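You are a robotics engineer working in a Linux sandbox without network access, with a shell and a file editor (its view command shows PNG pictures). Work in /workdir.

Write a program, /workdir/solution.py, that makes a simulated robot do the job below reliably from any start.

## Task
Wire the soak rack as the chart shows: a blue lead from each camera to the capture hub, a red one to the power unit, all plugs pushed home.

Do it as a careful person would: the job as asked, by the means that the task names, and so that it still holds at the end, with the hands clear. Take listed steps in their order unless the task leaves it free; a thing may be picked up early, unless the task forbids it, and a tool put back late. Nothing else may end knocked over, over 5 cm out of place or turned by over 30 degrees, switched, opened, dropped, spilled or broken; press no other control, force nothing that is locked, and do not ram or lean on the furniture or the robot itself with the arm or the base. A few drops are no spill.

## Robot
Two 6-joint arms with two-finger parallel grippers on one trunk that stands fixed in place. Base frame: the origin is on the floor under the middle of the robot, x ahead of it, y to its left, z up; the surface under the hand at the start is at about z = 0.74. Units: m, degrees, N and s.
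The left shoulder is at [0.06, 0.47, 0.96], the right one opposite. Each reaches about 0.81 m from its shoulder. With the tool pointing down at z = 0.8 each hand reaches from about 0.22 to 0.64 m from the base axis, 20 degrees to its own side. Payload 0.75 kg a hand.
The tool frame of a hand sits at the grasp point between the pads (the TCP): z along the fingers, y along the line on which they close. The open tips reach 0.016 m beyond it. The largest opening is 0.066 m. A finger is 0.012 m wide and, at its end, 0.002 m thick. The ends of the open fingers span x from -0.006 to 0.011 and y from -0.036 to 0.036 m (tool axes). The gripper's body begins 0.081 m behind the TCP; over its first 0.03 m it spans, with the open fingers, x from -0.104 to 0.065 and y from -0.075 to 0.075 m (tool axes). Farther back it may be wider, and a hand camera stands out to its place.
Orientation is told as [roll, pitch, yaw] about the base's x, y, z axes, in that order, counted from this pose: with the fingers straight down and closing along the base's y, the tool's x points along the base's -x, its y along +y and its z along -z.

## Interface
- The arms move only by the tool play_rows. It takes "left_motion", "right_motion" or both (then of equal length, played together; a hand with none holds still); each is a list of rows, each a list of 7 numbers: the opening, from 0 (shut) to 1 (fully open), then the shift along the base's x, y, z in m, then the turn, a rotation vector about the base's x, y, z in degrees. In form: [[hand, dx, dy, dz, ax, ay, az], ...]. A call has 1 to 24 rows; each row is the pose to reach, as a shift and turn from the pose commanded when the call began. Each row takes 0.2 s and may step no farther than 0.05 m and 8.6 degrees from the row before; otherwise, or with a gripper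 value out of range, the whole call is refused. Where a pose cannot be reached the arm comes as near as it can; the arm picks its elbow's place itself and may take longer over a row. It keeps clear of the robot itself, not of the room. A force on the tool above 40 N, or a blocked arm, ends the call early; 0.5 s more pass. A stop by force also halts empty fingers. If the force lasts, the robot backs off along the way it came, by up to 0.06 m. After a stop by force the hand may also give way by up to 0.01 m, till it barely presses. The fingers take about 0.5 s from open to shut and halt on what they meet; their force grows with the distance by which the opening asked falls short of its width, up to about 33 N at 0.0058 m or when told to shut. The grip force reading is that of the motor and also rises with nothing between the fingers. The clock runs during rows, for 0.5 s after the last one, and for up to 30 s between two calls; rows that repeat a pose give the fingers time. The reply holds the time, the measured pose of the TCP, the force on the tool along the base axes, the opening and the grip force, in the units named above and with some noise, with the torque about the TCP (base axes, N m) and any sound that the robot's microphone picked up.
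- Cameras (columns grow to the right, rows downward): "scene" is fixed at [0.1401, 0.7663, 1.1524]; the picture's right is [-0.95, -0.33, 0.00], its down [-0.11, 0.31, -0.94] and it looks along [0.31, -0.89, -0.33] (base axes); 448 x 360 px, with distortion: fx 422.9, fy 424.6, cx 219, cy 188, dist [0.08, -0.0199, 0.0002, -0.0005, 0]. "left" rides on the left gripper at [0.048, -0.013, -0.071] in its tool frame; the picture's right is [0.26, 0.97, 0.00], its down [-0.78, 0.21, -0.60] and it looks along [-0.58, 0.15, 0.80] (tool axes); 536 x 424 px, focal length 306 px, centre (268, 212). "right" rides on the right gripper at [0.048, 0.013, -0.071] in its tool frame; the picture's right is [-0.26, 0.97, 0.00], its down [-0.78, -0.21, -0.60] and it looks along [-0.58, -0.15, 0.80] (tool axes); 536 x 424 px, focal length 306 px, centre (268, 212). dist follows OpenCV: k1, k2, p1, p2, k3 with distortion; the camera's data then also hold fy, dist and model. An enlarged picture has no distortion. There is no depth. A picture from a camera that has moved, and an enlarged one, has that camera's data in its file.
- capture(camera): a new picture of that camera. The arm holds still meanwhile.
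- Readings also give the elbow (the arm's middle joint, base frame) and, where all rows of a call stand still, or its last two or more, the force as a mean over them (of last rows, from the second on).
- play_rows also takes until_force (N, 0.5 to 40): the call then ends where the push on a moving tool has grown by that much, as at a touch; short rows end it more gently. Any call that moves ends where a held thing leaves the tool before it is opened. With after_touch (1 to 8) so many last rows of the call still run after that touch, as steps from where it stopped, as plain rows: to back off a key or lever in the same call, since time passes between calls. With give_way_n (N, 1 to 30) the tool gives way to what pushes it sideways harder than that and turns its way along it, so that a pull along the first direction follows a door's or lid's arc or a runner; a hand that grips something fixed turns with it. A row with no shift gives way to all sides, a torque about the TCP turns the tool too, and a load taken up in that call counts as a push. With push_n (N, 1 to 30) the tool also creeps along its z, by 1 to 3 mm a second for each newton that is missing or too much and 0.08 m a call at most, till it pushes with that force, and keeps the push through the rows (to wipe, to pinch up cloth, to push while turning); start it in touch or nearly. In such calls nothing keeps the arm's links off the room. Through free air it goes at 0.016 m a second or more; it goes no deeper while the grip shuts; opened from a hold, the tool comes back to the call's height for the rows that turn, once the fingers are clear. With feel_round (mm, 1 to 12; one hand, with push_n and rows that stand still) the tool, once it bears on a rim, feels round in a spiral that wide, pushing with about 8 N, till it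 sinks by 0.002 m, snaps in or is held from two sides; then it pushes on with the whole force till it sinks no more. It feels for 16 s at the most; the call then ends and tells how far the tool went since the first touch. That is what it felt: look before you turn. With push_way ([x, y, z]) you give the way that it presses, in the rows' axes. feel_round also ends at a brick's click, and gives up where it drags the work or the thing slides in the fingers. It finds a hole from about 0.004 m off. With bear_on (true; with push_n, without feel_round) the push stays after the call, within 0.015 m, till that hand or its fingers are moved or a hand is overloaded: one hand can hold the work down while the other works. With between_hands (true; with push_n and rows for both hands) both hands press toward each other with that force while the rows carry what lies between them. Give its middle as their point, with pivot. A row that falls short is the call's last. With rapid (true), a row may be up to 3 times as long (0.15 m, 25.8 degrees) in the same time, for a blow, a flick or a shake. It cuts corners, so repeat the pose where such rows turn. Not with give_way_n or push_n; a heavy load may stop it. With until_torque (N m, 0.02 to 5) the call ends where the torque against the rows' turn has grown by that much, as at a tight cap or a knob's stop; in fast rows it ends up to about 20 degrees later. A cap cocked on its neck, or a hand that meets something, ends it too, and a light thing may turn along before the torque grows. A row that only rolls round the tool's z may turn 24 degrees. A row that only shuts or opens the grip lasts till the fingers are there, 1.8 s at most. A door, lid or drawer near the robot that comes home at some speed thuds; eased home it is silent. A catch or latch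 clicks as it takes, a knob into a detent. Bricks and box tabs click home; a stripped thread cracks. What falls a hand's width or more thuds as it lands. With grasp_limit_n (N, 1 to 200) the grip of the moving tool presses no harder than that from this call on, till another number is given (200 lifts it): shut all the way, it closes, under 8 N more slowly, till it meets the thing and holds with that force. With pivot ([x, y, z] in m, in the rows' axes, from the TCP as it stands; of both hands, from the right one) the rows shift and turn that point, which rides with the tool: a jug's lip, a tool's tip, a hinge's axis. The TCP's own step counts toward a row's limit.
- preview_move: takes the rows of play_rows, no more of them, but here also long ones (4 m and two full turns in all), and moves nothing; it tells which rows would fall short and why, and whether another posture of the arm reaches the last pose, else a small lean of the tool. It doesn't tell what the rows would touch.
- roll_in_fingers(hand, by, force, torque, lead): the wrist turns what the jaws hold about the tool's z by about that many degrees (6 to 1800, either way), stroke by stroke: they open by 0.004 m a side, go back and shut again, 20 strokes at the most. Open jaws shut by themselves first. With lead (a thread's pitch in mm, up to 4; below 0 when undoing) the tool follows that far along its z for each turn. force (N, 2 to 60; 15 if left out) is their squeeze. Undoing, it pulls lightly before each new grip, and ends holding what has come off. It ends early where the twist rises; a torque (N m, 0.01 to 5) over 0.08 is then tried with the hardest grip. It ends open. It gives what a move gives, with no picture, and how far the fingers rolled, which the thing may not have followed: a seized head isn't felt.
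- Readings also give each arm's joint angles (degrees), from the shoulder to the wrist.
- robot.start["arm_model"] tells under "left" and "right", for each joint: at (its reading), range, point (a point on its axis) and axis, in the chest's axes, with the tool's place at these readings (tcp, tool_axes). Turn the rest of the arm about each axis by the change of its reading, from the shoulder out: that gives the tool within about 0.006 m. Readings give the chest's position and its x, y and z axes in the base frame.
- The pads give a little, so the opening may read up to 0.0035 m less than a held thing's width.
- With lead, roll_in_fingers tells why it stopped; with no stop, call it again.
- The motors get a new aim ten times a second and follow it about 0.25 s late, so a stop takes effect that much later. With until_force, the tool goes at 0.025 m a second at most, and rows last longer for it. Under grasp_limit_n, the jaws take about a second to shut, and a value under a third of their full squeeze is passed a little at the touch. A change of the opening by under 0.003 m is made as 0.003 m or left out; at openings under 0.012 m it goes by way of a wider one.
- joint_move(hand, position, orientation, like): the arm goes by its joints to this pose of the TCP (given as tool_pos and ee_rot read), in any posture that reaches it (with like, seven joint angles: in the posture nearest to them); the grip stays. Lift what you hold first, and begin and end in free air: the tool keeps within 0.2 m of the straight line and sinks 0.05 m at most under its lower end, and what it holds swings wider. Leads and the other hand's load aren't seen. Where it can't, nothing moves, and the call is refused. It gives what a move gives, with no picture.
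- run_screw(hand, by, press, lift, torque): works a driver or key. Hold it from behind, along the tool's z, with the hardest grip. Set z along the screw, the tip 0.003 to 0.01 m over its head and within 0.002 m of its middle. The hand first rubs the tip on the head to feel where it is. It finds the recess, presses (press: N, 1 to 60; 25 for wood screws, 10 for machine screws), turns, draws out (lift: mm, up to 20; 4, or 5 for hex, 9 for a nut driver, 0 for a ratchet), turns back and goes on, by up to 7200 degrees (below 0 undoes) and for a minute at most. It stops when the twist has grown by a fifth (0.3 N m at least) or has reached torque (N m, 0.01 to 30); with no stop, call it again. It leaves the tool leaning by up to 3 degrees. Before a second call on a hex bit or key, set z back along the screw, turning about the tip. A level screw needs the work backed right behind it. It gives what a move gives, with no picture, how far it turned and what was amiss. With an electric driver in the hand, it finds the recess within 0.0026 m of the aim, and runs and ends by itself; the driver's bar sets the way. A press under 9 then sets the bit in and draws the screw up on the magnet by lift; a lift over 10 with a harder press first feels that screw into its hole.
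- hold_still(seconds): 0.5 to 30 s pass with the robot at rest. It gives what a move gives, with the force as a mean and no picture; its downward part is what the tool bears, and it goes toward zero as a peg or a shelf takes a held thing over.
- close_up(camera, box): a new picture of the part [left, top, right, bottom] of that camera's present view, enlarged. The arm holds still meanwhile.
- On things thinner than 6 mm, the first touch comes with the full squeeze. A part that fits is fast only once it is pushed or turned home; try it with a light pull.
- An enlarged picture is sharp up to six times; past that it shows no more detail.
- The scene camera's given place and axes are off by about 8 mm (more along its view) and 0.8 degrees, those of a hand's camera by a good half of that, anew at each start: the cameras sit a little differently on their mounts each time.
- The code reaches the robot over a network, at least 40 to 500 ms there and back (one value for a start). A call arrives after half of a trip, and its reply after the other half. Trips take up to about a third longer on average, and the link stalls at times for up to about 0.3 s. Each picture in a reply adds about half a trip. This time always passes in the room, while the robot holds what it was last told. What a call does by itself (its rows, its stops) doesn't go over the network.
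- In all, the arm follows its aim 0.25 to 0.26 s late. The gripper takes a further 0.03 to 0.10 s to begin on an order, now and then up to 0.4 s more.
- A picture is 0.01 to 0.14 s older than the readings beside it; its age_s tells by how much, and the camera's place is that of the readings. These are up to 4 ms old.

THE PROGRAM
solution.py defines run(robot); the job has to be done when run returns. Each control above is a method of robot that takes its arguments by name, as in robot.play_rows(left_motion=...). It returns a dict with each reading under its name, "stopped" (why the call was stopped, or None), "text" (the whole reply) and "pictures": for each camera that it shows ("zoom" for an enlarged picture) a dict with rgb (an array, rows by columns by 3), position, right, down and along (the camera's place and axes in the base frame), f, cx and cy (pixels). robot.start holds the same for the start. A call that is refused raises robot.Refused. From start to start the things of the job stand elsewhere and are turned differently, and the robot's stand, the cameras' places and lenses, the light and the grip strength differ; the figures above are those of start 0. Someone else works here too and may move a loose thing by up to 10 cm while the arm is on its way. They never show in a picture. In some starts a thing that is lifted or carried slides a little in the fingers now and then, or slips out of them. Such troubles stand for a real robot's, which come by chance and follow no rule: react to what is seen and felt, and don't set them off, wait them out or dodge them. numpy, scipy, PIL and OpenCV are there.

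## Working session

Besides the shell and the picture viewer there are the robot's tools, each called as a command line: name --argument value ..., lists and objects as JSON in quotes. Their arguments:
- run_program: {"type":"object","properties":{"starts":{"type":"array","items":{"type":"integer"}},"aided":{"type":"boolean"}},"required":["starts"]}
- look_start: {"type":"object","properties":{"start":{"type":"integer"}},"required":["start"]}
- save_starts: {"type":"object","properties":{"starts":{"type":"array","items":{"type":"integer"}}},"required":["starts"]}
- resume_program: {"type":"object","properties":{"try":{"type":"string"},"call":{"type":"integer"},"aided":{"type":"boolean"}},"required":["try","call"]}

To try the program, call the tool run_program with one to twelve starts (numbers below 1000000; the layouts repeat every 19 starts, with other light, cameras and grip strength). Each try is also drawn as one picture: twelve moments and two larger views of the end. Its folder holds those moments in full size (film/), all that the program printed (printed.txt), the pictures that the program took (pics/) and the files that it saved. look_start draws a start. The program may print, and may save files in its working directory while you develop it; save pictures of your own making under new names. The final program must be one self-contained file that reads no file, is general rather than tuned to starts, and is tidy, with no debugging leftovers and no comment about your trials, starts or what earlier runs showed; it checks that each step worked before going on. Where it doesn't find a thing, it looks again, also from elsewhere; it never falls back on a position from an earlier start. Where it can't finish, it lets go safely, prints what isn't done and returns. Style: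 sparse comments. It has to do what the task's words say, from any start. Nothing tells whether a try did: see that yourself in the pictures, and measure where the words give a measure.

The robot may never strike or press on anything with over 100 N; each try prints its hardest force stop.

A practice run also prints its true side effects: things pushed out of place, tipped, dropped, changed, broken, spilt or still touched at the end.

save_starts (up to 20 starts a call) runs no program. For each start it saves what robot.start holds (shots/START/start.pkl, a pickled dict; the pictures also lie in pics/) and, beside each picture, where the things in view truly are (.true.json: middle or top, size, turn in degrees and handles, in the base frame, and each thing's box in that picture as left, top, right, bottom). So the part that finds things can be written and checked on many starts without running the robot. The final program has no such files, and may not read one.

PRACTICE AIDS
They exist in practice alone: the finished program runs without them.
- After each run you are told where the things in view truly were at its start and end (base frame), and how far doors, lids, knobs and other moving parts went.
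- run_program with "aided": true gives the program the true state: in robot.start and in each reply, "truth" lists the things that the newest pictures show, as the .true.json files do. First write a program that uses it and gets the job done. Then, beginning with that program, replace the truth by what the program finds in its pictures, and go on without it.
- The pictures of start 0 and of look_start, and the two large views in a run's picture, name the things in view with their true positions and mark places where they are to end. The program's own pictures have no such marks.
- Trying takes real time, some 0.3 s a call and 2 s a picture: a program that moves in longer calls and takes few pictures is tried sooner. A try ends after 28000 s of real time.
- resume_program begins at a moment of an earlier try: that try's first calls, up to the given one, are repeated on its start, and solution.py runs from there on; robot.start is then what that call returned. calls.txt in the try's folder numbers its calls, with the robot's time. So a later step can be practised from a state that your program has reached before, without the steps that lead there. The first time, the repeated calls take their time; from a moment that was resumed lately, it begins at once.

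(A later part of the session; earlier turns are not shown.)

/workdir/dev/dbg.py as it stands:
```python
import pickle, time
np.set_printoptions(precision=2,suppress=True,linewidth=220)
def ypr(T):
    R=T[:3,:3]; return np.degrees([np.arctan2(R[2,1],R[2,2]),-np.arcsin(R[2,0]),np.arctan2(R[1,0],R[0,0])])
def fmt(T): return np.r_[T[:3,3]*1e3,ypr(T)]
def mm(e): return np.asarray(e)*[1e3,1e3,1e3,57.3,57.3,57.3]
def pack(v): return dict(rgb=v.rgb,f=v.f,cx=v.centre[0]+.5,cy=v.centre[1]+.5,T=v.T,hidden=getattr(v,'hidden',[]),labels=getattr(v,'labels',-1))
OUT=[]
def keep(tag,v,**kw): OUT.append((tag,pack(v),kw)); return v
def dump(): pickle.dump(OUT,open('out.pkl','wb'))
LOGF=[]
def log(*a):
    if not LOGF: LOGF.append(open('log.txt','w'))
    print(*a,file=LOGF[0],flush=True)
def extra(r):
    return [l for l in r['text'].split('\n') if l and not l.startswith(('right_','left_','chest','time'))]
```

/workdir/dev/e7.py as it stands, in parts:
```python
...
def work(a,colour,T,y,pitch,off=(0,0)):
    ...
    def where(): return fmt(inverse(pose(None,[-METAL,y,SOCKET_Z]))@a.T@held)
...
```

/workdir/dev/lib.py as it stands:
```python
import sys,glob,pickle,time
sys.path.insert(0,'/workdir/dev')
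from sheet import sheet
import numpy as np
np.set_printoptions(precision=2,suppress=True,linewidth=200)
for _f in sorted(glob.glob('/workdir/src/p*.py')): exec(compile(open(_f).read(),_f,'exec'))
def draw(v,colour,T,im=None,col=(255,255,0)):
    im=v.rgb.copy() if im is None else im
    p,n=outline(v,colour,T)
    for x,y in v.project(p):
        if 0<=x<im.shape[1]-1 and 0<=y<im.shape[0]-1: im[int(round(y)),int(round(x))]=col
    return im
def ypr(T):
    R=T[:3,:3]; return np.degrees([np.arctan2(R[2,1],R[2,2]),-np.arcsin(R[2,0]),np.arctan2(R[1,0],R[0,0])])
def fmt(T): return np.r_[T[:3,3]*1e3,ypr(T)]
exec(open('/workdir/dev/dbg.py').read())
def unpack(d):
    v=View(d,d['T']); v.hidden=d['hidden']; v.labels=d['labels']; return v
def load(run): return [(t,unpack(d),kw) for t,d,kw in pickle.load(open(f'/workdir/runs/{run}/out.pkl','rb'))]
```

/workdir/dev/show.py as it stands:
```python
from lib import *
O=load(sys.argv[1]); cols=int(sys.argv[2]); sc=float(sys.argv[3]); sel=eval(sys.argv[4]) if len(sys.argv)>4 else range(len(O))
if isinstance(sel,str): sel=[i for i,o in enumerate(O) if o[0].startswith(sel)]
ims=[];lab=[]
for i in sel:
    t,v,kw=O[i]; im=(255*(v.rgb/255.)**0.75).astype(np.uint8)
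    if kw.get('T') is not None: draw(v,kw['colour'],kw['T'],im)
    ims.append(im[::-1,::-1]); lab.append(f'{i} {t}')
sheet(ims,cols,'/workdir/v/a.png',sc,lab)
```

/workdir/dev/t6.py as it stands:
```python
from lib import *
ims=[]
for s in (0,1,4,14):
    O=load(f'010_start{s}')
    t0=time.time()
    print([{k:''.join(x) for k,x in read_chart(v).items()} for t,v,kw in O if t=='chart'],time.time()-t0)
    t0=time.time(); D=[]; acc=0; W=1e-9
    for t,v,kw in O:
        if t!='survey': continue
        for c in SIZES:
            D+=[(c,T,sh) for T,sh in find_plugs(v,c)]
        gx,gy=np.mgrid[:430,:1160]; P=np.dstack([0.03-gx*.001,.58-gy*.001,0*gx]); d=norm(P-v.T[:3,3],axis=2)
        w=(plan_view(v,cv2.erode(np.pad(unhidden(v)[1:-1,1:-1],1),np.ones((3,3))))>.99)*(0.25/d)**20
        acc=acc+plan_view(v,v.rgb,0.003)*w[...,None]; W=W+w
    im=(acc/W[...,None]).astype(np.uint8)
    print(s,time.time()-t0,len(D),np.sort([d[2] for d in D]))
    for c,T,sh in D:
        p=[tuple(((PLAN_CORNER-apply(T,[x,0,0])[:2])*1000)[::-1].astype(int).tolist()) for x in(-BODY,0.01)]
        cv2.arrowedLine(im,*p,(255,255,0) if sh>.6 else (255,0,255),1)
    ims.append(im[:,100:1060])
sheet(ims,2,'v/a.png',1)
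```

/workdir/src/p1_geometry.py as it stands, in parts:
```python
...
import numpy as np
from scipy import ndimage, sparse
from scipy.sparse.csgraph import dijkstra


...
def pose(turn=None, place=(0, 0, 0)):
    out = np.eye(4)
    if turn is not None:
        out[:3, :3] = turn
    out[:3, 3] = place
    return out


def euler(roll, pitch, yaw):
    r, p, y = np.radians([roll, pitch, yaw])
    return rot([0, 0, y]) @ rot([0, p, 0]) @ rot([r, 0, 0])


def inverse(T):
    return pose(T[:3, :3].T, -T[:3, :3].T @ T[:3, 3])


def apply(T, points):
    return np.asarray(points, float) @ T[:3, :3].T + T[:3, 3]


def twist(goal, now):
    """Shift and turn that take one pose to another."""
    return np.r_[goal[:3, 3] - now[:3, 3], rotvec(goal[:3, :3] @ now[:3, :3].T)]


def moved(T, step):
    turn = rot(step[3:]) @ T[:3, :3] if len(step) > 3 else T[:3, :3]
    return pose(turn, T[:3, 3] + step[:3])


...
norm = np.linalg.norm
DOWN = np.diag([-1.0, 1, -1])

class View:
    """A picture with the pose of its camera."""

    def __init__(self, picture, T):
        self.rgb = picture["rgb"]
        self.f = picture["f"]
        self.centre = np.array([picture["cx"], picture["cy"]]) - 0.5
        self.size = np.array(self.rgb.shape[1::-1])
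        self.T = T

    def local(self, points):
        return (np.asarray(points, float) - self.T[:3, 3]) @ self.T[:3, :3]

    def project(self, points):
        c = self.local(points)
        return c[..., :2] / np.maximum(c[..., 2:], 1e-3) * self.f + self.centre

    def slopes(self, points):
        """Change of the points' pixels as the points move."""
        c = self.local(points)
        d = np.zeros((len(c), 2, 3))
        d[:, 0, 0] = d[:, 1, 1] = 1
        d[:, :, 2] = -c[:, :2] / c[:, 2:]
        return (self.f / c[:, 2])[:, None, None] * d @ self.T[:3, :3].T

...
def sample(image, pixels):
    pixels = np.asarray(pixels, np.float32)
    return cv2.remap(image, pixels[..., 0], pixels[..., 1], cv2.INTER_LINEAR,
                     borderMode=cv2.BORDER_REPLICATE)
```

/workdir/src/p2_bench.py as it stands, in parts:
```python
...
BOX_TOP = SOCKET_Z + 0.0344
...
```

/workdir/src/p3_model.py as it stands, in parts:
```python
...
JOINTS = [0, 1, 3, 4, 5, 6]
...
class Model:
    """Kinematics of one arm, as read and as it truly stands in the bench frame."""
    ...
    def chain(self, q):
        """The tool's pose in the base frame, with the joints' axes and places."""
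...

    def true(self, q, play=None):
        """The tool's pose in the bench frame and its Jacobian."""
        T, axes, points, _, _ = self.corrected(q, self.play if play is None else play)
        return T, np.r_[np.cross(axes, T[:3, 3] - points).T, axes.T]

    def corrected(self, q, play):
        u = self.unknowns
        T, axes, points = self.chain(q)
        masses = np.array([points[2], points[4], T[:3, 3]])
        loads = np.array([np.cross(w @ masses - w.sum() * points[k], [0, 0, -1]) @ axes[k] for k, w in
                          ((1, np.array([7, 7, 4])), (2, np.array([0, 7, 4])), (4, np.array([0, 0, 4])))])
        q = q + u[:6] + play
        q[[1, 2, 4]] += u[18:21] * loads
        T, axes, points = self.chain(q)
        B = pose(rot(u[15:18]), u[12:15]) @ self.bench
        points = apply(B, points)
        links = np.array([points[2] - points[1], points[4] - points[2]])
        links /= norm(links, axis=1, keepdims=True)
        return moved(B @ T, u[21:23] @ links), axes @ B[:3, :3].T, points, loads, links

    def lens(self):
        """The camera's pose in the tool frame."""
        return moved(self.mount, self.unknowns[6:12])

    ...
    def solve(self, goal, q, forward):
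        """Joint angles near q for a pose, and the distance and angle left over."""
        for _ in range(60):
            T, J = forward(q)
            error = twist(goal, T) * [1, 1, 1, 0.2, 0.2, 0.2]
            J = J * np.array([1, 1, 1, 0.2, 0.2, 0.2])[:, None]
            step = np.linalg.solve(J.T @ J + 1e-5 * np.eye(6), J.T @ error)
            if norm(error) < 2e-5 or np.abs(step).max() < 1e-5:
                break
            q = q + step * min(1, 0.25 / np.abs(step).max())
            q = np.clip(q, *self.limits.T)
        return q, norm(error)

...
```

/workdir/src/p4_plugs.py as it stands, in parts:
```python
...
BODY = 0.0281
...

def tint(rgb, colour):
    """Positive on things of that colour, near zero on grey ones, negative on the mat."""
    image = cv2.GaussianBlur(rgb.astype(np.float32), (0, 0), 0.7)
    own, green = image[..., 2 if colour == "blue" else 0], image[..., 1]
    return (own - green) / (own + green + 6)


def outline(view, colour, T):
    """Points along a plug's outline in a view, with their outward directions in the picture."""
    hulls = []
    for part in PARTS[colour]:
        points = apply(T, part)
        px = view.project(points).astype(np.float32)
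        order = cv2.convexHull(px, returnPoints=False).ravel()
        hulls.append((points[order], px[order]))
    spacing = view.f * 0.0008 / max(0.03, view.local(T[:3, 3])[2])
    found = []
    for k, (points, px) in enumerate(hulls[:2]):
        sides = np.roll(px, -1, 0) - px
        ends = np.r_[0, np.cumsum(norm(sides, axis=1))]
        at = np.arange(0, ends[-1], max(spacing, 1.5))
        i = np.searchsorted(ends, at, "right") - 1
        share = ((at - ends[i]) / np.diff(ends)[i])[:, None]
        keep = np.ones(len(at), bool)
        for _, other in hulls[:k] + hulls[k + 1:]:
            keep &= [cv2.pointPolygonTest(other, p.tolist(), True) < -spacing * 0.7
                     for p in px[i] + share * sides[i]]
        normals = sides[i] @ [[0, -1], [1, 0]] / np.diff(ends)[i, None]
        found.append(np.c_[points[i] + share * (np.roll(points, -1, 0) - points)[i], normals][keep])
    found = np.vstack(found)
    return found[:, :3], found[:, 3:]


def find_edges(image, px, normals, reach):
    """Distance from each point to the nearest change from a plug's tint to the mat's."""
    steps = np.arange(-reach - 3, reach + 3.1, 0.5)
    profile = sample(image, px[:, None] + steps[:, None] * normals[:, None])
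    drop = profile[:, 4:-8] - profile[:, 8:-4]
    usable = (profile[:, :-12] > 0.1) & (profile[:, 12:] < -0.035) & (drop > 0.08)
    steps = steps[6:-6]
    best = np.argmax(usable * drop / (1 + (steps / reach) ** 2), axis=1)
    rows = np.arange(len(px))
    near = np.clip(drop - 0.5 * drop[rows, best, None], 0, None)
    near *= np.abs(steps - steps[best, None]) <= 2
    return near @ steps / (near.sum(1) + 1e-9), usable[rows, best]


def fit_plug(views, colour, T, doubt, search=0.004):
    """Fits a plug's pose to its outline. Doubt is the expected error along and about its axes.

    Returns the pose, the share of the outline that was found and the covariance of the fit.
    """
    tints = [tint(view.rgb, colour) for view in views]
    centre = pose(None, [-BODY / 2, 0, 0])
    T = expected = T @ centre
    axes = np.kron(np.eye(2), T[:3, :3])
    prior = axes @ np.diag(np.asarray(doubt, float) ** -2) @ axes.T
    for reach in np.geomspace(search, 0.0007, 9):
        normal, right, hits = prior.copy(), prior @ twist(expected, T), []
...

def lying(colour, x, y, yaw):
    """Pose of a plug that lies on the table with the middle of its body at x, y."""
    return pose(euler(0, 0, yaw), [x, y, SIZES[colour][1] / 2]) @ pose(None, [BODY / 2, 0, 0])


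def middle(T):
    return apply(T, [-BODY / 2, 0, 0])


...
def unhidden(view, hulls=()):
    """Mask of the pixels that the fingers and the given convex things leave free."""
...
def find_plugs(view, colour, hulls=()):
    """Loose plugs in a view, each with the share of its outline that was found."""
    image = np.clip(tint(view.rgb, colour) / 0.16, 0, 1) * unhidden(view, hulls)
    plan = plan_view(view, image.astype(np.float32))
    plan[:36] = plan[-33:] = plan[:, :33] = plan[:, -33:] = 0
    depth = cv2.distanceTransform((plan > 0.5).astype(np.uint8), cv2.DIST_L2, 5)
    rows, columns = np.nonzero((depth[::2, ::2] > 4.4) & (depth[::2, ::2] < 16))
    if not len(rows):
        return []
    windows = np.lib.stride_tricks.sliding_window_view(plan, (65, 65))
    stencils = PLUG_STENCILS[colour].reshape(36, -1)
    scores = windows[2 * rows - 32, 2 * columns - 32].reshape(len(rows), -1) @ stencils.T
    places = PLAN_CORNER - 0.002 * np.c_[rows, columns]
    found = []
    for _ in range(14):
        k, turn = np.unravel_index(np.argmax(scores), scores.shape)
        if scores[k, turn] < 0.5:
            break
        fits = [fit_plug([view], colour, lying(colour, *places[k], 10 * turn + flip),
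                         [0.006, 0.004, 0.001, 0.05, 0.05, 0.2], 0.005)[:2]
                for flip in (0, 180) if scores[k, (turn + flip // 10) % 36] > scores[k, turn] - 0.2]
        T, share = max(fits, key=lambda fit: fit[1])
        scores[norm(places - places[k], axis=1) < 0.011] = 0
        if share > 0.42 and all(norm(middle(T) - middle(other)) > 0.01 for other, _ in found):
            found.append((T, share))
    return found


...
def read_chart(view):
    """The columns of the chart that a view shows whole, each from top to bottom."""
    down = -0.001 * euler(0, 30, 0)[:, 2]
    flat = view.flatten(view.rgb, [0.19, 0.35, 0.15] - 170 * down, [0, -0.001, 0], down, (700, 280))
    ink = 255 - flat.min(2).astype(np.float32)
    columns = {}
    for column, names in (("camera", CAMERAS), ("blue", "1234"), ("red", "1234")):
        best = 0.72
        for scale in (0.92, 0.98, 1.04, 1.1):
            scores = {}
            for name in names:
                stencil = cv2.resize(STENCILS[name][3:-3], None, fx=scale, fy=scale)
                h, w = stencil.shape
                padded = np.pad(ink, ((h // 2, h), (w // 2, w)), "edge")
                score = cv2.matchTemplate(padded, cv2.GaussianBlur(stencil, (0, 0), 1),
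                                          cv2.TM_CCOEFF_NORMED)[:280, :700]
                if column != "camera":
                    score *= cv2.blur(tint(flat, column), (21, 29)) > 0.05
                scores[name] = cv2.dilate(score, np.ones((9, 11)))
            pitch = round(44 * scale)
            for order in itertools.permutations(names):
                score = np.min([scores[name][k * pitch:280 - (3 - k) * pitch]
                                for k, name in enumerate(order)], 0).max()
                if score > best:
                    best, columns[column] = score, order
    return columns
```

```bash
cd /workdir; cat runs/011_start0/log.txt; python3 dev/show.py 011_start0 7 0.52
```

```text
==== blue
pre [-98.67 258.71   5.12  -0.99  -0.15 -10.37] [-98.74 258.8    4.86   0.    -0.01 -10.41] 0.8677685950413223
down [ 2.79 -1.3  -0.19  0.1  -0.35  0.48] [ 0.84 -0.91  0.01 -0.09  0.03  0.16]
at [ 0.44 -0.41  0.   -0.25  0.18  0.29]
shut 0.0148 33.0 [-0.24  1.01 -0.2   0.15 -0.14 -0.02]
held [-0.28  0.83 -0.11  0.29  0.26  0.03] 0.48623853211009177 [0.43 0.12 0.61 1.2  1.05 0.43] 0.0148
ease 30.90212795401899 31.754253908673423
near [-20.37  -1.36   0.54   0.1   -0.05  -0.12]
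near [-14.61  -1.1   -0.29  -0.08   0.07  -0.1 ]
  labels 4 [-13.78  -0.37  -0.52  -0.04  -0.03  -0.09]
again [ 0.24  0.64 -0.2   0.77 -0.28  1.21] 0.6018518518518519
  step -0.009 [-9.35  0.65 -1.19 -0.12  0.18  0.37] [-8.6, 7.4, 3.4] [ 37.    36.06  95.23 -24.55  33.03  51.46]
  step -0.005 [-5.26 -0.18  0.02 -0.22  0.19  0.33] [-9.7, 7.0, 2.3] [ 36.73  36.42  94.21 -23.92  33.48  50.53]
  step -0.002 [-1.8  -0.35  1.01  0.23 -0.05 -0.28] [-9.9, 6.0, 2.3] [ 36.61  36.71  93.47 -24.14  33.85  49.76]
  step 0.001 [ 1.2  -0.45 -0.39  0.23 -0.05 -0.28] [-9.5, 6.8, 2.8] [ 36.39  37.24  92.77 -23.95  33.94  49.37]
  step 0.003 [ 1.75 -0.64 -0.24 -0.23  0.09  0.12] [-8.4, 3.9, 3.3] [ 36.24  37.26  92.64 -23.34  33.87  49.25]
  push 0 [ 2.64 -0.62 -0.46  0.15  0.16 -0.42] [-12.6, 7.4, 4.7] ["left joints allow a turn about the tool's z of: [220.0, -120.0]"]
  push 0 [ 2.85 -0.74 -0.43 -0.14  0.09  0.36] [-4.7, 2.2, 3.6] ["left joints allow a turn about the tool's z of: [220.0, -120.0]"]
  push 3 [ 3.92 -1.05 -0.26  0.21 -0.15 -0.58] [-12.5, 4.2, 3.9] ["left joints allow a turn about the tool's z of: [220.0, -120.0]"]
  push 3 [ 3.98 -0.99 -0.3  -0.05 -0.02 -0.2 ] [-15.4, 7.5, 3.7] ["left joints allow a turn about the tool's z of: [220.0, -120.0]"]
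  push 6 [ 4.28 -0.94 -0.3  -0.24 -0.01  0.12] [-16.2, 4.3, 3.7] ["left joints allow a turn about the tool's z of: [220.0, -120.0]"]
  push 9 [ 5.7  -0.65 -0.29 -0.61 -0.07  0.07] [-14.2, 0.5, 1.8] ["left joints allow a turn about the tool's z of: [220.0, -120.0]"]
  push 9 [ 6.23 -0.5  -0.35 -0.35 -0.2  -0.31] [-22.3, 5.8, 3.0] ["left joints allow a turn about the tool's z of: [220.0, -120.0]"]
  push 12 [ 8.1  -0.43 -0.07 -0.16 -0.11  0.06] [-20.2, 3.2, 1.2] ["left joints allow a turn about the tool's z of: [220.0, -120.0]"]
  push 12 [10.55 -0.43 -0.2  -0.26 -0.31  0.13] [-20.6, 4.0, 0.9] ["left joints allow a turn about the tool's z of: [220.0, -120.0]", 'heard: snap']
  push 12 [10.88 -0.42 -0.17  0.15  0.27  0.17] [-27.0, 7.0, 1.1] ["left joints allow a turn about the tool's z of: [220.0, -120.0]"]
  push 15 [10.91 -0.43 -0.25  0.05  0.17  0.24] [-17.0, -2.8, 6.8] ["left joints allow a turn about the tool's z of: [220.0, -120.0]"]
  push 18 [11.13 -0.6  -0.32 -0.14  0.09  0.16] [-35.9, 6.5, 7.3] ["left joints allow a turn about the tool's z of: [220.0, -120.0]"]
unload [10.37 -0.3  -0.27  0.47 -0.37 -0.67] [12.6, -10.7, -12.2]
after [ 0.42  0.64  0.34  0.71 -2.35  1.  ] 0.46846846846846846
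open [ 9.53  4.53 -0.41  1.26  0.16 -0.44]
seated [-0.17  0.79  0.1   0.28  0.18 -2.34] 0.453781512605042 10
==== blue
pre [-104.9   162.72    5.1     0.12    0.33   -6.34] [-104.31  163.22    4.66    0.33    0.62   -5.67] 0.8818897637795275
down [-1.33 -1.5  -0.95 -0.1   0.14  0.05] [-0.66 -0.55  0.06 -0.02  0.13 -0.12]
at [ 0.04  0.36  0.26  0.15  0.   -0.04]
shut 0.0148 33.0 [ 1.06  0.26  0.06 -0.34 -0.12 -0.13]
held [-0.06 -0.23 -0.16 -0.1  -0.1   0.09] 0.5045871559633027 [0.4  0.13 0.56 1.14 1.02 0.43] 0.0148
ease 29.965342200656455 28.75171070088875
near [-20.77   0.96   0.12  -0.01   0.06  -0.03]
near [-14.99   0.03   0.32  -0.2    0.08  -0.01]
  labels 3 [-14.82   0.01   0.27  -0.16   0.1   -0.02]
again [ 0.08  0.56  0.03  0.27 -0.24  0.92] 0.42201834862385323
  step -0.009 [-9.16 -0.09  0.04 -0.06  0.2  -0.08] [-8.7, 7.7, 2.6] [ 40.21  38.96  89.24 -23.84  36.47  53.04]
  step -0.005 [-4.22  0.37  0.63  0.47 -0.05 -0.05] [-6.9, 6.3, 3.0] [ 40.03  39.56  88.01 -24.23  37.28  52.84]
  step -0.002 [-2.43 -1.45  0.42  0.01 -0.01 -0.04] [-9.7, 7.3, 3.0] [ 39.9   39.83  87.51 -23.63  37.12  52.37]
  step 0.001 [ 0.28  1.22 -1.09  0.1  -0.01  0.09] [-9.2, 6.6, 3.4] [ 39.5   40.11  87.31 -23.67  37.03  52.14]
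  step 0.003 [ 2.23 -0.52 -0.42 -0.08  0.1   0.11] [-12.0, 10.3, 3.6] [ 39.42  40.41  86.51 -23.08  37.4   51.58]
  push 0 [ 2.33 -0.68 -0.42 -0.08  0.1  -0.09] [-12.3, 8.6, 3.7] ["left joints allow a turn about the tool's z of: [220.0, -120.0]"]
  push 3 [ 3.06 -0.74 -0.58  0.1  -0.01 -0.11] [-14.4, 7.3, 3.3] ["left joints allow a turn about the tool's z of: [220.0, -120.0]"]
  push 3 [ 3.33 -0.88 -0.52 -0.08  0.11 -0.09] [-15.2, 8.1, 2.1] ["left joints allow a turn about the tool's z of: [220.0, -120.0]"]
  push 6 [ 4.78 -0.88 -0.25 -0.18 -0.09 -0.02] [-14.1, 4.2, 2.6] ["left joints allow a turn about the tool's z of: [220.0, -120.0]"]
  push 6 [ 4.98 -0.92 -0.36 -0.28 -0.08 -0.06] [-13.5, 4.5, 2.8] ["left joints allow a turn about the tool's z of: [220.0, -120.0]"]
  push 9 [ 5.35 -0.66 -0.3  -0.45  0.04 -0.04] [-17.3, 5.0, 2.4] ["left joints allow a turn about the tool's z of: [220.0, -120.0]"]
  push 12 [ 6.11 -0.79 -0.43 -0.38 -0.17  0.1 ] [-23.9, 6.7, 0.6] ["left joints allow a turn about the tool's z of: [220.0, -120.0]"]
  push 12 [ 6.31 -0.82 -0.43 -0.28 -0.18 -0.06] [-23.0, 6.2, 0.0] ["left joints allow a turn about the tool's z of: [220.0, -120.0]"]
  push 15 [ 9.64 -0.67 -0.08  0.    0.   -0.45] [-22.8, 4.5, -3.0] ["left joints allow a turn about the tool's z of: [220.0, -120.0]", 'heard: snap']
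  push 15 [10.64 -0.68 -0.08 -0.09  0.01  0.21] [-29.8, 7.0, 0.8] ["left joints allow a turn about the tool's z of: [220.0, -120.0]"]
  push 15 [10.73 -0.65 -0.08 -0.09  0.01  0.31] [-20.4, 1.0, 0.9] ["left joints allow a turn about the tool's z of: [220.0, -120.0]"]
  push 18 [10.81 -0.67 -0.11  0.01  0.1  -0.15] [-32.8, 6.1, 3.3] ["left joints allow a turn about the tool's z of: [220.0, -120.0]"]
  push 21 [10.91 -0.75 -0.11 -0.08  0.11  0.01] [-35.2, 4.0, 2.6] ["left joints allow a turn about the tool's z of: [220.0, -120.0]"]
unload [ 9.84 -0.54 -0.05  0.81 -0.37 -0.7 ] [11.0, -10.2, -14.0]
after [ 0.34  0.82  0.51  0.47 -2.39  0.96] 0.4090909090909091
open [10.52  3.95  0.87  1.09 -0.11 -0.1 ]
seated [-0.21  0.83  0.37  0.03  0.23 -2.02] 0.453781512605042 9
==== red
pre [ -91.37 -248.82    5.86    0.02    0.27   29.92] [ -92.04 -248.88    6.78   -0.06    0.44   29.96] 0.9714285714285714
down [ 3.76 -0.22  1.16 -0.48 -0.99 -0.68] [ 1.2  -0.82  0.28 -0.53 -0.24 -0.7 ]
at [ 0.67  0.16  0.51  0.07 -0.03 -0.27]
shut 0.0106 33.0 [-0.27  0.61 -0.29  0.19  0.07 -0.2 ]
held [ 0.81  0.22 -0.78 -0.01 -0.07 -0.02] 0.5164835164835165 [0.63 0.12 0.83 1.61 1.35 0.64] 0.0106
ease 23.416185956311136 24.50136093457092
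near [-14.86  -1.12   4.84  -0.58  -2.18  -0.45]
near [-8.87 -3.16  2.72 -0.79 -1.8  -0.89]
  labels 0 [-8.72 -3.15  2.76 -0.8  -1.79 -0.9 ]
again [ 0.28 -0.79 -0.23 -0.02 -0.   -1.32] 0.3804347826086957
  step -0.009 [-5.88 -3.64  1.72 -0.78 -1.04 -0.51] [-9.0, -5.8, 3.1] [ 28.84  30.34 106.8  -31.13  25.36  46.52]
  step -0.005 [-3.05 -2.99  2.21 -0.59 -0.92 -0.62] [-9.2, -4.2, 3.4] [ 28.65  30.62 106.04 -30.14  25.7   45.52]
  step -0.002 [-0.15 -1.79 -0.19 -0.37 -0.32 -0.47] [-7.6, -4.9, 1.2] [ 28.36  31.39 104.89 -28.16  26.15  43.35]
  step 0.001 [ 0.95 -0.99 -0.16  0.07 -0.01 -0.07] [-8.8, -4.2, 3.2] [ 28.06  31.48 104.56 -26.37  26.09  41.2 ]
  step 0.003 [ 1.82  0.74 -0.31 -0.03  0.08  0.01] [-12.6, -4.3, 4.2] [ 28.22  31.74 104.05 -26.2   26.48  41.04]
  push 0 [ 2.16  0.67 -0.39 -0.13  0.27 -0.02] [-14.8, -6.0, 6.0] ["right joints allow a turn about the tool's z of: [130.0, -210.0]"]
  push 3 [ 4.54  0.68 -0.49  0.19 -0.12  0.17] [-8.8, 0.0, 2.7] ["right joints allow a turn about the tool's z of: [130.0, -210.0]"]
  push 3 [ 5.15  0.63 -0.27 -0.09 -0.03  0.08] [-16.2, -6.3, 4.6] ["right joints allow a turn about the tool's z of: [130.0, -210.0]"]
  push 6 [ 5.64  0.63 -0.32  0.16  0.29  0.01] [-21.0, -5.7, 5.2] ["right joints allow a turn about the tool's z of: [130.0, -210.0]"]
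  push 9 [10.52  0.39 -0.37  0.73 -0.79  0.14] [-15.9, -2.7, 2.1] ["right joints allow a turn about the tool's z of: [130.0, -210.0]", 'heard: snap']
  push 9 [11.23  0.57 -0.32 -0.17  0.15  0.08] [-26.9, -5.8, 5.6] ["right joints allow a turn about the tool's z of: [130.0, -210.0]"]
  push 9 [11.31  0.56 -0.35 -0.09  0.26 -0.08] [-30.7, -7.3, 7.4] ["right joints allow a turn about the tool's z of: [130.0, -210.0]"]
  push 12 [11.41  0.56 -0.45 -0.09  0.26 -0.08] [-25.7, -2.7, 9.3] ["right joints allow a turn about the tool's z of: [130.0, -210.0]"]
  push 15 [11.95  0.56 -0.8   0.21 -0.02  0.01] [-25.5, -1.3, 9.0] ["right joints allow a turn about the tool's z of: [130.0, -210.0]"]
  push 18 [12.2   0.46 -0.85  0.31 -0.12  0.04] [-28.3, -0.9, 7.4] ["right joints allow a turn about the tool's z of: [130.0, -210.0]"]
  push 21 [12.51  0.43 -0.83  0.23 -0.23  0.1 ] [-37.2, -3.7, 6.3] ["right joints allow a turn about the tool's z of: [130.0, -210.0]"]
unload [11.74  0.39  0.31 -0.8   0.07  0.53] [4.3, 3.0, -14.5]
after [-1.11 -1.15 -0.32  0.02 -0.92 -1.56] 0.3118279569892473
open [14.64 -3.39  3.01 -0.8   0.04 -0.19]
seated [ 0.83 -0.56  0.21 -0.04  0.19  2.15] 0.44339622641509435 11
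==== red
pre [-117.06 -170.13    5.76   -0.18    0.1    -3.16] [-116.81 -169.84    6.35   -0.67    0.61   -3.51] 0.972972972972973
down [-0.99  0.21 -1.32  0.09  0.62  0.35] [-0.69  0.6  -0.93  0.32  0.18 -0.05]
at [ 0.31  0.35  0.59  0.05 -0.11 -0.26]
shut 0.0106 32.6 [ 0.22  1.81  0.96  0.15 -0.29 -0.32]
held [ 0.62 -0.48  0.67 -0.05 -1.93 -0.06] 0.5851063829787234 [0.51 0.21 0.77 1.66 1.26 0.58] 0.0106
ease 23.510934085689794 24.646977527053068
near [-20.48  -0.6    0.77   0.28   0.21  -0.35]
near [-12.71   0.64   0.7    0.34  -0.03   0.27]
  labels 2 [-12.35   1.17   0.86   0.38  -0.06   0.32]
again [-0.18 -0.96 -0.18  0.01 -0.1  -1.73] 0.44086021505376344
  step -0.009 [-8.48 -1.59  0.32 -0.05 -0.27 -0.45] [-9.1, -4.0, 2.4] [ 23.69  28.88 109.27 -22.23  24.02  34.2 ]
  step -0.005 [-5.89  0.45 -0.57 -0.17  0.1   0.15] [-8.8, -4.8, 1.6] [ 23.68  29.45 108.23 -21.13  24.69  32.54]
  step -0.002 [-2.15  0.48  0.12  0.22  0.1   0.3 ] [-9.3, -4.6, 2.0] [ 23.27  29.73 107.49 -19.71  24.82  30.79]
  step 0.001 [ 0.76  0.18 -0.06  0.24  0.02  0.01] [-9.0, -4.5, 3.3] [ 23.15  30.08 106.88 -19.75  25.02  30.96]
  step 0.003 [ 2.33  1.01 -0.87 -0.22  0.01 -0.25] [-10.0, -4.4, 2.6] [ 23.43  30.51 106.25 -20.84  25.56  32.28]
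  push 0 [ 2.84  0.91 -0.73  0.22  0.3   0.23] [-2.4, -0.3, -7.7] ["right joints allow a turn about the tool's z of: [140.0, -200.0]"]
  push 3 [ 3.09  1.16 -0.06  0.14  0.23 -0.2 ] [-2.9, 1.7, -4.1] ["right joints allow a turn about the tool's z of: [140.0, -200.0]"]
  push 6 [ 6.21  0.88 -0.86  0.13 -0.61  0.32] [-8.3, 0.3, 1.5] ["right joints allow a turn about the tool's z of: [140.0, -200.0]"]
  push 6 [ 6.51  0.9  -0.82 -0.12  0.08  0.2 ] [-18.0, -3.6, 0.5] ["right joints allow a turn about the tool's z of: [140.0, -200.0]"]
  push 9 [ 6.86  0.77 -0.9   0.15  0.19  0.21] [-21.5, -2.7, 2.8] ["right joints allow a turn about the tool's z of: [140.0, -200.0]"]
  push 12 [ 7.81  0.82 -0.84  0.36  0.03 -0.23] [-21.2, -1.6, 1.4] ["right joints allow a turn about the tool's z of: [140.0, -200.0]"]
  push 12 [10.17  0.57 -0.3  -0.13 -0.64  0.34] [-18.3, -1.5, -3.4] ["right joints allow a turn about the tool's z of: [140.0, -200.0]"]
  push 12 [12.06  0.67 -0.38  0.12 -0.22  0.18] [-21.1, -2.6, -4.5] ["right joints allow a turn about the tool's z of: [140.0, -200.0]", 'heard: snap']
  push 12 [12.21  0.7  -0.45 -0.1   0.18  0.04] [-27.5, -3.2, -0.8] ["right joints allow a turn about the tool's z of: [140.0, -200.0]"]
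  push 15 [12.18  0.61 -0.62  0.35  0.4   0.01] [-29.7, -1.2, 5.2] ["right joints allow a turn about the tool's z of: [140.0, -200.0]"]
  push 18 [12.35  0.6  -0.71  0.09  0.11 -0.3 ] [-28.7, -0.6, 4.3] ["right joints allow a turn about the tool's z of: [140.0, -200.0]"]
  push 21 [12.58  0.58 -0.88  0.1   0.09 -0.  ] [-32.1, 0.2, 1.2] ["right joints allow a turn about the tool's z of: [140.0, -200.0]"]
  push 24 [15.09  0.63 -0.01  0.26 -0.62  0.3 ] [-30.8, 0.9, 0.7] ["right joints allow a turn about the tool's z of: [140.0, -200.0]"]
the right arm was stopped: stopped in row 2 (right hand): the force on the tool passed its limit at 40 N (the readings are from after the stop); the commanded pose is now the measured one
after [-3.42 -0.82 -0.29  0.01 -1.04 -1.37] 0.35051546391752575
open [15.54  0.69  0.25  0.27 -0.68  0.1 ]
seated [ 0.87 -0.11  0.15  0.02 -0.   -0.13] 0.4339622641509434 9
```

View /workdir/v/a.png

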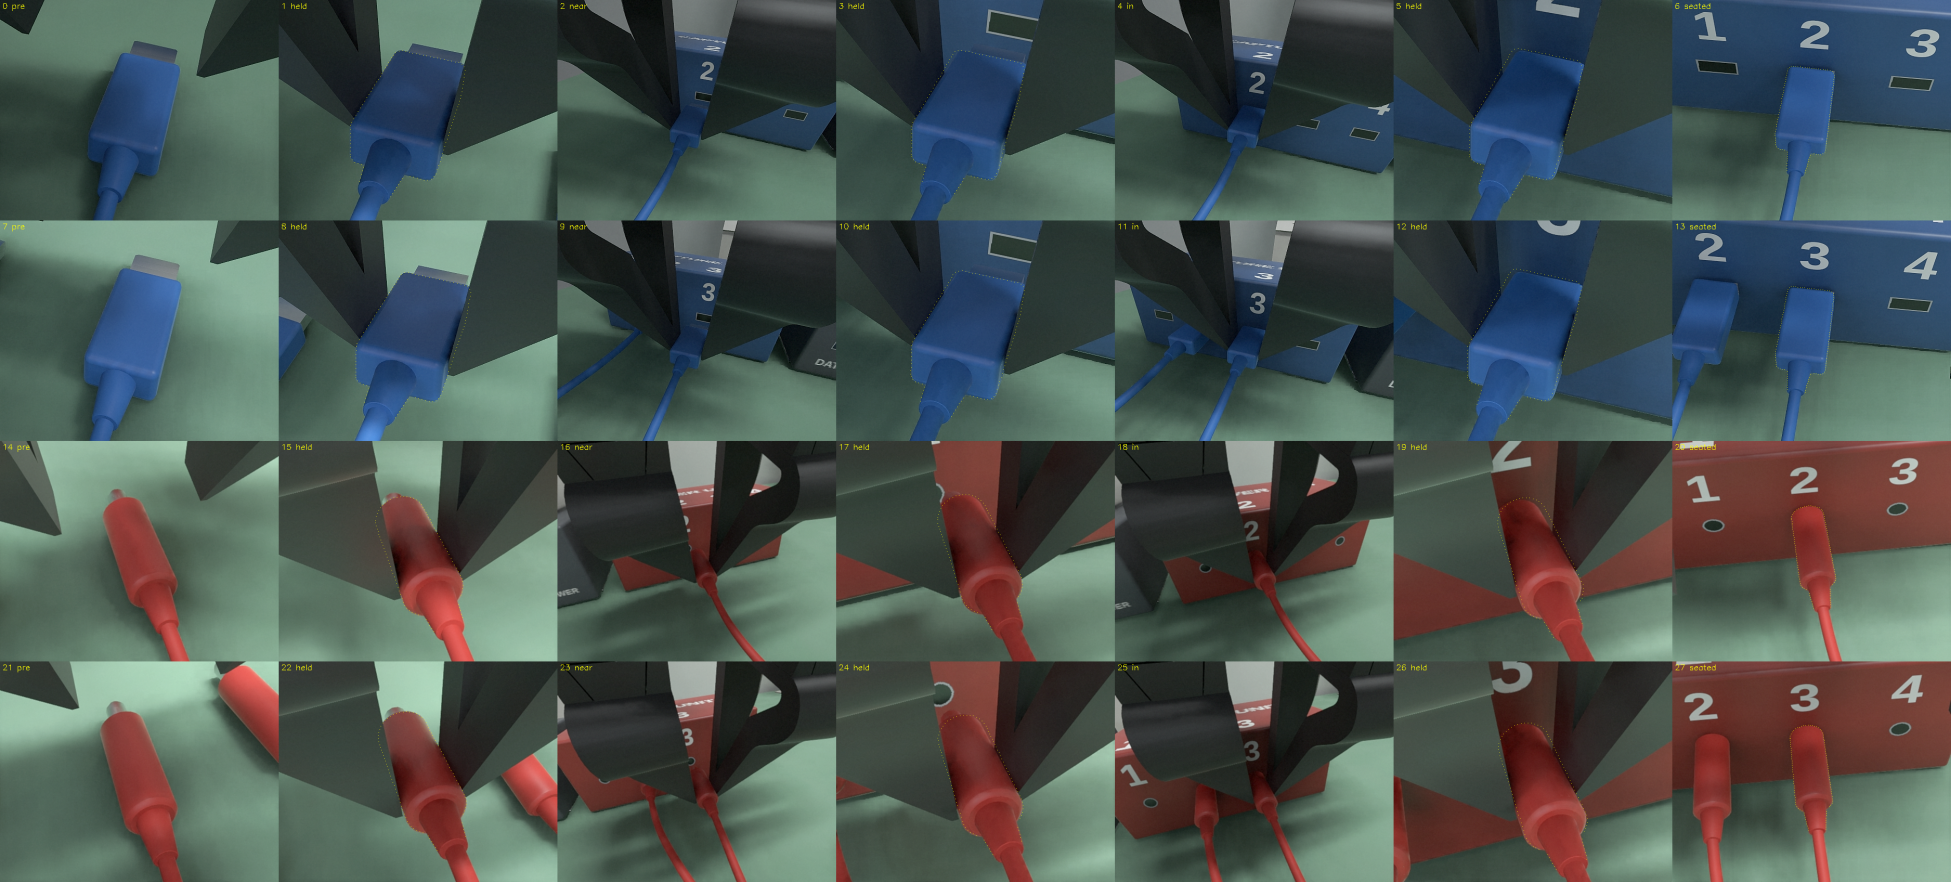

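```bash
cd /workdir; cat > src/p5_arm.py <<'E'
# Moving an arm

FULL_OPENING = 0.066
STIFFNESS = 1.3 * np.array([43, 265, 227, 78, 37, 10.4])
UNITS = np.array([1, 1, 1] + [180 / np.pi] * 3)
FINGERTIP = np.array([0.003, 0, 0.016])
FINGER = np.array([[x, y, z] for z, xs, ys in ((0.0175, (-0.004, 0.011), (-0.001, 0.005)),
                                               (-0.062, (-0.028, 0.034), (-0.002, 0.045)))
                   for x in xs for y in ys])
HAND = np.array([[x, y, -0.081] for x in np.linspace(-0.104, 0.065, 7) for y in (-0.075, 0, 0.075)]
                + [corner * [1, side, 1] + [0, 0.012 * side, 0] for side in (1, -1) for corner in
                   np.vstack(np.linspace(FINGER[:4], FINGER[4:], 5))])
BOXES = np.array([[[0, -0.32, 0], [0.09, 0.32, BOX_TOP]], [[0.015, -0.135, 0], [0.09, 0.135, 0.112]]])


class Failed(Exception):
    """A step did not work."""


def tool(place, pitch=0, yaw=0, roll=0):
    """A tool pose; a pitch below zero leans the fingers forward."""
    return pose(euler(roll, 0, yaw) @ euler(0, pitch, 0) @ DOWN, place)


class Arm:
    """Drives the soft joints to poses in the bench frame, allowing for sag and friction."""

    def __init__(self, robot, side):
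        self.robot, self.side = robot, side
        self.sign = 1 if side == "left" else -1
        self.model = Model(robot.start, side)
        self.grip = 1.0
        self.snapped = False
        self.note(robot.start)
        self.rest, self.aim = self.q.copy(), self.q.copy()
        self.way, self.load, self.trim = np.zeros((3, 6))
        self.bias = -self.lag(self.q, self.way)

    def note(self, reply):
        self.reply = reply
        read = pose(euler(*self.reading("ee_rot")) @ DOWN, self.reading("tool_pos"))
        self.q, _ = self.model.solve(read, np.radians(self.reading("joint angles"))[JOINTS],
                                     self.model.read)
        self.snapped |= any(line.startswith("heard") and ("snap" in line or "click" in line)
                            for line in reply["text"].splitlines())

    def reading(self, name):
        return self.reply[f"{self.side}_{name}"]

    @property
    def T(self):
        return self.model.true(self.q)[0]

    def lag(self, q, way):
        """How far the joints trail their aims when they move that way."""
        shoulder, elbow, wrist = self.model.loads(*self.model.chain(q))
        friction = np.array([0.07, 0.1 * shoulder, 0.42, 0.18, 0.2, 0.22])
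        return np.radians(way * friction + [0, -0.25 * shoulder, -0.4 * elbow, 0, 1.5 * wrist, 0])

    def ease(self, goal):
        """Degrees by which a pose stays clear of joint limits, full stretch and a straight wrist."""
        points = apply(goal, HAND)[:, None]
        if ((points > BOXES[:, 0]) & (points < BOXES[:, 1] + 0.004)).all(2).any():
            return -90
        q, error = self.model.solve(goal, self.rest, self.model.true)
        d = np.degrees(q)
        room = np.degrees(np.abs(self.model.limits - q[:, None])).min()
        return -90 if error > 1e-4 else min(room, (d[2] - 20) / 2, d[4] * np.cos(q[3]))

    def play(self, aims):
        """Sends aims for the joints as rows, with more put in wherever a row would be too long."""
        rows = [self.aim]
        for aim in aims:
            step = twist(self.model.read(aim)[0], self.model.read(rows[-1])[0])
            count = int(max(norm(step[:3]) / 0.045, norm(step[3:]) / 0.125)) + 1
            rows.extend(np.linspace(rows[-1], aim, count + 1)[1:])
        for k in range(1, len(rows), 24):
            first = self.model.read(self.aim)[0]
            motion = [[self.grip, *(twist(self.model.read(row)[0], first) * UNITS).tolist()]
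                      for row in rows[k:k + 24]]
            self.note(self.robot.play_rows(**{f"{self.side}_motion": motion}))
            self.aim = rows[k:k + 24][-1]
            if self.reply["stopped"]:
                self.aim = self.q.copy()
                self.way, self.load, self.trim = np.zeros((3, 6))
                raise Failed(f"the {self.side} arm {self.reply['stopped']}")

    def route(self, goals, pace):
        """Joint angles for each row of a straight path through the goals, with a soft end."""
        path, times, last = [self.q], [0], self.T
        for goal in goals:
            whole = twist(goal, last)
            count = int(max(norm(whole[:3]) / 0.015, norm(whole[3:]) / 0.06)) + 1
            for share in np.arange(1, count + 1) / count:
                q, error = self.model.solve(moved(last, whole * share), path[-1], self.model.true)
                if error > 0.015:
                    raise Failed(f"a pose is out of the {self.side} arm's reach")
                times.append(times[-1] + max(norm(whole[:3]) / count / pace, 1e-6,
                                             norm(whole[3:]) / count / 0.08,
                                             np.abs(q - path[-1]).max() / 0.1))
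                path.append(q)
            last = goal
        count = int(np.ceil(times[-1])) + (3 if times[-1] > 2 else 1)
        speeds = np.minimum(np.minimum(np.arange(1, count + 1) / 2, np.arange(count, 0, -1) / 4), 1)
        at = np.cumsum(speeds) / speeds.sum() * times[-1]
        return np.array([np.interp(at, times, joint) for joint in np.transpose(path)]).T

    def go(self, *goals, pace=0.03, steady=False):
        """Moves through the goals; steady keeps each joint leaning on its friction as it was."""
        path = self.route(goals, pace)
        far = np.abs(path[-1] - self.q).max() > 0.25
        aims, last = [], self.q
        for k, q in enumerate(path, 1):
            turning = (np.abs(q - last) > 8e-4) & (not steady)
            self.way = np.where(turning, np.sign(q - last), self.way)
            last = np.where(turning, q, last)
            aims.append(q + self.lag(q, self.way) + self.bias + self.trim * (1 - far * k / len(path)))
        self.play(aims + aims[-1:])
        T, J = self.model.true(self.q)
        J = J * np.array([1, 1, 1, 0.2, 0.2, 0.2])[:, None]
        error = twist(goals[-1], T) * [1, 1, 1, 0.2, 0.2, 0.2]
        miss = np.clip(np.linalg.solve(J.T @ J + 0.002 * np.eye(6), J.T @ error), -0.02, 0.02)
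        if far:
            self.bias, self.trim = self.bias + 0.15 * miss, 0.3 * miss
        else:
            self.trim = np.clip(self.trim + 0.6 * miss, -0.03, 0.03)

    def settle(self, goal, within, tries=3):
        for _ in range(tries):
            error = twist(goal, self.T)
            if norm(error[:3]) < within and norm(error[3:]) < 20 * within:
                return
            self.go(goal, pace=0.005)

    def lean(self, direction):
        """Readies the joints' friction for a slow move that way."""
        speeds = np.linalg.lstsq(self.model.true(self.q)[1], [*direction, 0, 0, 0], rcond=None)[0]
        self.way = np.clip(speeds / 0.4, -1, 1)

    def press(self, goal, force, point):
        """Moves toward the goal with the aims set so far beyond it that they bear a force along x."""
        q, _ = self.model.solve(goal, self.q, self.model.true)
        T, J = self.model.true(q)
        push = np.array([force, 0, 0])
        load = J.T @ np.r_[push, np.cross(point - T[:3, 3], push)] / STIFFNESS
        aim = q + self.lag(q, self.way) + self.bias + self.trim + load
        count = int(np.abs(aim - self.aim).max() / 0.015) + 2
        self.play([*np.linspace(self.aim, aim, count + 1)[1:], aim])

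    def slacken(self):
        """Takes all load off the hand where it stands."""
        self.way = np.zeros(6)
        self.press(self.T, 0, self.T[:3, 3])

    def set_opening(self, width):
        self.grip = float(min(1, width / FULL_OPENING))
        self.play([self.aim] * 3)

    def look(self):
        picture = self.robot.capture(camera=self.side)["pictures"][self.side]
        self.view = self.model.view(picture, self.q)
        self.view.tool = self.view.T @ inverse(self.model.lens())
        finger = FINGER + [0, self.reading("opening") / 2, 0]
        self.view.hidden = [apply(self.view.tool, finger * [1, side, 1]) for side in (1, -1)]
        return self.view

    def zoom(self, point, factor=3):
        """An enlarged picture around a point; look() comes first."""
        half = self.view.size / 2 / factor
        centre = np.clip(self.view.project(point), half, self.view.size - half)
        box = [int(v) for v in (*(centre - half), *(centre + half))]
        view = View(self.robot.close_up(camera=self.side, box=box)["pictures"]["zoom"], self.view.T)
        view.hidden = self.view.hidden
        return view


E
python3 - <<'E'
s=open('src/p3_model.py').read()
a=s.index('    def corrected('); b=s.index('        q = q + u[:6] + play')
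s=s[:a]+'''    @staticmethod
    def loads(T, axes, points):
        """Gravity's torque on the shoulder, the elbow and the wrist."""
        masses = np.array([points[2], points[4], T[:3, 3]]) * [[7], [7], [4]]
        arms = np.cumsum(masses[::-1], 0)[::-1] - points[[1, 2, 4]] * [[18], [11], [4]]
        return arms[:, 0] * axes[[1, 2, 4], 1] - arms[:, 1] * axes[[1, 2, 4], 0]

    def corrected(self, q, play):
        u = self.unknowns
        loads = self.loads(*self.chain(q))
'''+s[b:]
s=s.replace('''    def true(self, q, play=None):''','''    def true(self, q):''').replace("self.corrected(q, self.play if play is None else play)","self.corrected(q, self.play)")
s=s.replace("for _ in range(60):","for _ in range(25):")
open('src/p3_model.py','w').write(s)
s=open('src/p4_plugs.py').read()
s=s.replace('''to the mat's."""''','''to none."""').replace'''[:11])
s=s.replace("usable = (profile[:, :-12] > 0.1) & (profile[:, 12:] < -0.035) & (drop > 0.08)","usable = (profile[:, :-12] > 0.12) & (profile[:, 12:] < 0.08) & (drop > 0.08)")
s=s.replace('''def fit_plug(views, colour, T, doubt, search=0.004):''','''def fit_plug(view, colour, T, doubt, search=0.004, hulls=()):''')
a=s.index("    Returns the pose, the share"); b=s.index('def lying(')
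s=s[:a]+'''    Returns the pose and the share of the outline in plain view that was found.
    """
    image, free = view.tint(colour), unhidden(view, hulls)
    centre = pose(None, [-BODY / 2, 0, 0])
    T = expected = T @ centre
    axes = np.kron(np.eye(2), T[:3, :3])
    prior = axes @ np.diag(np.asarray(doubt, float) ** -2) @ axes.T
    for reach in np.geomspace(search, 0.0007, 9):
        scale = view.f / max(0.03, view.local(T[:3, 3])[2])
        points, normals = outline(view, colour, T @ inverse(centre))
        px = view.project(points)
        seen = ((px > 3) & (px < view.size - 4)).all(1)
        seen &= sample(free, (px + 2 * normals)[None])[0] > 0.5
        if seen.sum() < 0.25 * len(seen):
            return expected @ inverse(centre), 0.0
        points, normals, px = points[seen], normals[seen], px[seen]
        error, usable = find_edges(image, px, normals, max(2, round(reach * scale)))
        soft = max(0.7, reach * scale / 4)
        weight = usable / (1 + (error / soft) ** 2) / (4 * soft ** 2)
        slope = np.einsum("ni,nia->na", normals, view.slopes(points))
        J = np.c_[slope, np.cross(points - T[:3, 3], slope)]
        T = moved(T, np.linalg.solve((J.T * weight) @ J + prior,
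                                     (J.T * weight) @ error + prior @ twist(expected, T)))
    hits = usable & (np.abs(error) < max(1.0, 0.0004 * scale))
    return T @ inverse(centre), hits.sum() / max(len(hits), 0.6 * len(seen))


'''+s[b:]
a=s.index('def tint('); b=s.index('def outline(')
tint=s[a:b]; s=s[:a]+s[b:]
s=s.replace("np.clip(tint(view.rgb, colour) / 0.16, 0, 1)","np.clip(view.tint(colour) / 0.16, 0, 1)")
s=s.replace('''fit_plug([view], colour, lying(colour, *places[k], 10 * turn + flip),
                         [0.006, 0.004, 0.001, 0.05, 0.05, 0.2], 0.005)[:2]''','''fit_plug(view, colour, lying(colour, *places[k], 10 * turn + flip),
                         [0.006, 0.004, 0.001, 0.05, 0.05, 0.2], 0.005, hulls)''')
s=s.replace('''        T, share = max(fits, key=lambda fit: fit[1])
''','''        found.append(max(fits, key=lambda fit: fit[1]))
''').replace('''        if share > 0.42 and all(norm(middle(T) - middle(other)) > 0.01 for other, _ in found):
            found.append((T, share))
    return found
''','''    return distinct(found)


def distinct(found):
    """The best of the finds at each place."""
    kept = []
    for T, share in sorted(found, key=lambda find: -find[1]):
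        apart = [np.abs(apply(inverse(other), middle(T)) + [BODY / 2, 0, 0]) for other, _ in kept]
        if share > 0.5 and not any(x < 0.024 and y < 0.008 for x, y, _ in apart):
            kept.append((T, share))
    return kept
''')
s=s.replace("best = 0.72","best = 0.8").replace("best, columns[column] = score, order","best, columns[column] = score, (score, order)")
s=s.replace('''each from top to bottom."""''','''each as a score and its entries."""''')
open('src/p4_plugs.py','w').write(s)
s=open('src/p1_geometry.py').read()
s=s.replace('class View:',tint+'class View:').replace('''        self.T = T

''','''        self.T = T
        self.tints = {}

    def tint(self, colour):
        if colour not in self.tints:
            self.tints[colour] = tint(self.rgb, colour)
        return self.tints[colour]

''')
s=s.replace("from scipy import ndimage, sparse\n","from scipy import ndimage, sparse\nfrom scipy.optimize import linear_sum_assignment\n")
open('src/p1_geometry.py','w').write(s)
E
grep -n 'def find_edges' -A2 src/p4_plugs.py
python3 - <<'E'
import sys; sys.path.insert(0,'/workdir/dev')
from lib import *
st=pickle.load(open('/workdir/shots/0/start.pkl','rb')); M=Model(st,'left'); print(M.corrected(M.at,0)[3])
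t=time.time()
for k in range(200): M.true(M.at)
print((time.time()-t)/200)
E
sed -i "s/{k:''.join(x) for k,x in/{k:(round(float(x[0]),2),''.join(x[1])) for k,x in/" dev/t6.py; python3 dev/t6.py
```

```text
58:def find_edges(image, px, normals, reach):
59-    """Distance from each point to the nearest change from a plug's tint to none."""
60-    steps = np.arange(-reach - 3, reach + 3.1, 0.5)
[ 5.52  3.25 -0.01]
0.00018065810203552246
[{'camera': (0.91, 'ABCD'), 'blue': (0.93, '3124')}, {'camera': (0.86, 'ABCD'), 'blue': (0.94, '3124')}, {'blue': (0.95, '3124'), 'red': (0.97, '1342')}, {'red': (0.97, '1342')}] 1.1391875743865967
0 1.074162483215332 41 [0.73 0.84 0.92 0.97 0.97 0.98 0.99 1.   1.   1.   1.   1.   1.   1.   1.   1.   1.   1.   1.   1.   1.   1.   1.   1.   1.   1.   1.   1.   1.   1.   1.   1.   1.   1.   1.   1.   1.   1.   1.   1.   1.  ]
[{'camera': (0.94, 'ABCD')}, {'camera': (0.94, 'ABCD')}, {'blue': (0.95, '3124'), 'red': (0.95, '1342')}, {'blue': (0.94, '3124'), 'red': (0.95, '1342')}] 0.8776724338531494
1 1.3053650856018066 59 [0.58 0.69 0.76 0.8  0.91 0.96 0.97 0.98 0.98 0.99 1.   1.   1.   1.   1.   1.   1.   1.   1.   1.   1.   1.   1.   1.   1.   1.   1.   1.   1.   1.   1.   1.   1.   1.   1.   1.   1.   1.   1.   1.   1.   1.   1.
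 1.   1.   1.   1.   1.   1.   1.   1.   1.   1.   1.   1.   1.   1.   1.   1.  ]
[{'camera': (0.92, 'ABCD'), 'blue': (0.96, '3124')}, {'camera': (0.92, 'ABCD'), 'blue': (0.87, '3124')}, {'blue': (0.95, '3124'), 'red': (0.96, '1342')}, {'blue': (0.96, '3124')}] 0.8511133193969727
4 1.1358814239501953 46 [0.7  0.85 0.9  0.93 0.97 0.99 0.99 0.99 1.   1.   1.   1.   1.   1.   1.   1.   1.   1.   1.   1.   1.   1.   1.   1.   1.   1.   1.   1.   1.   1.   1.   1.   1.   1.   1.   1.   1.   1.   1.   1.   1.   1.   1.
 1.   1.   1.  ]
[{'blue': (0.97, '3124'), 'red': (0.96, '1342')}, {'blue': (0.96, '3124')}, {'red': (0.97, '1342')}, {'red': (0.97, '1342')}] 0.8420217037200928
14 0.9969868659973145 42 [0.72 0.83 0.84 0.87 0.88 0.9  0.97 0.97 0.98 0.99 0.99 1.   1.   1.   1.   1.   1.   1.   1.   1.   1.   1.   1.   1.   1.   1.   1.   1.   1.   1.   1.   1.   1.   1.   1.   1.   1.   1.   1.   1.   1.   1.  ]
```

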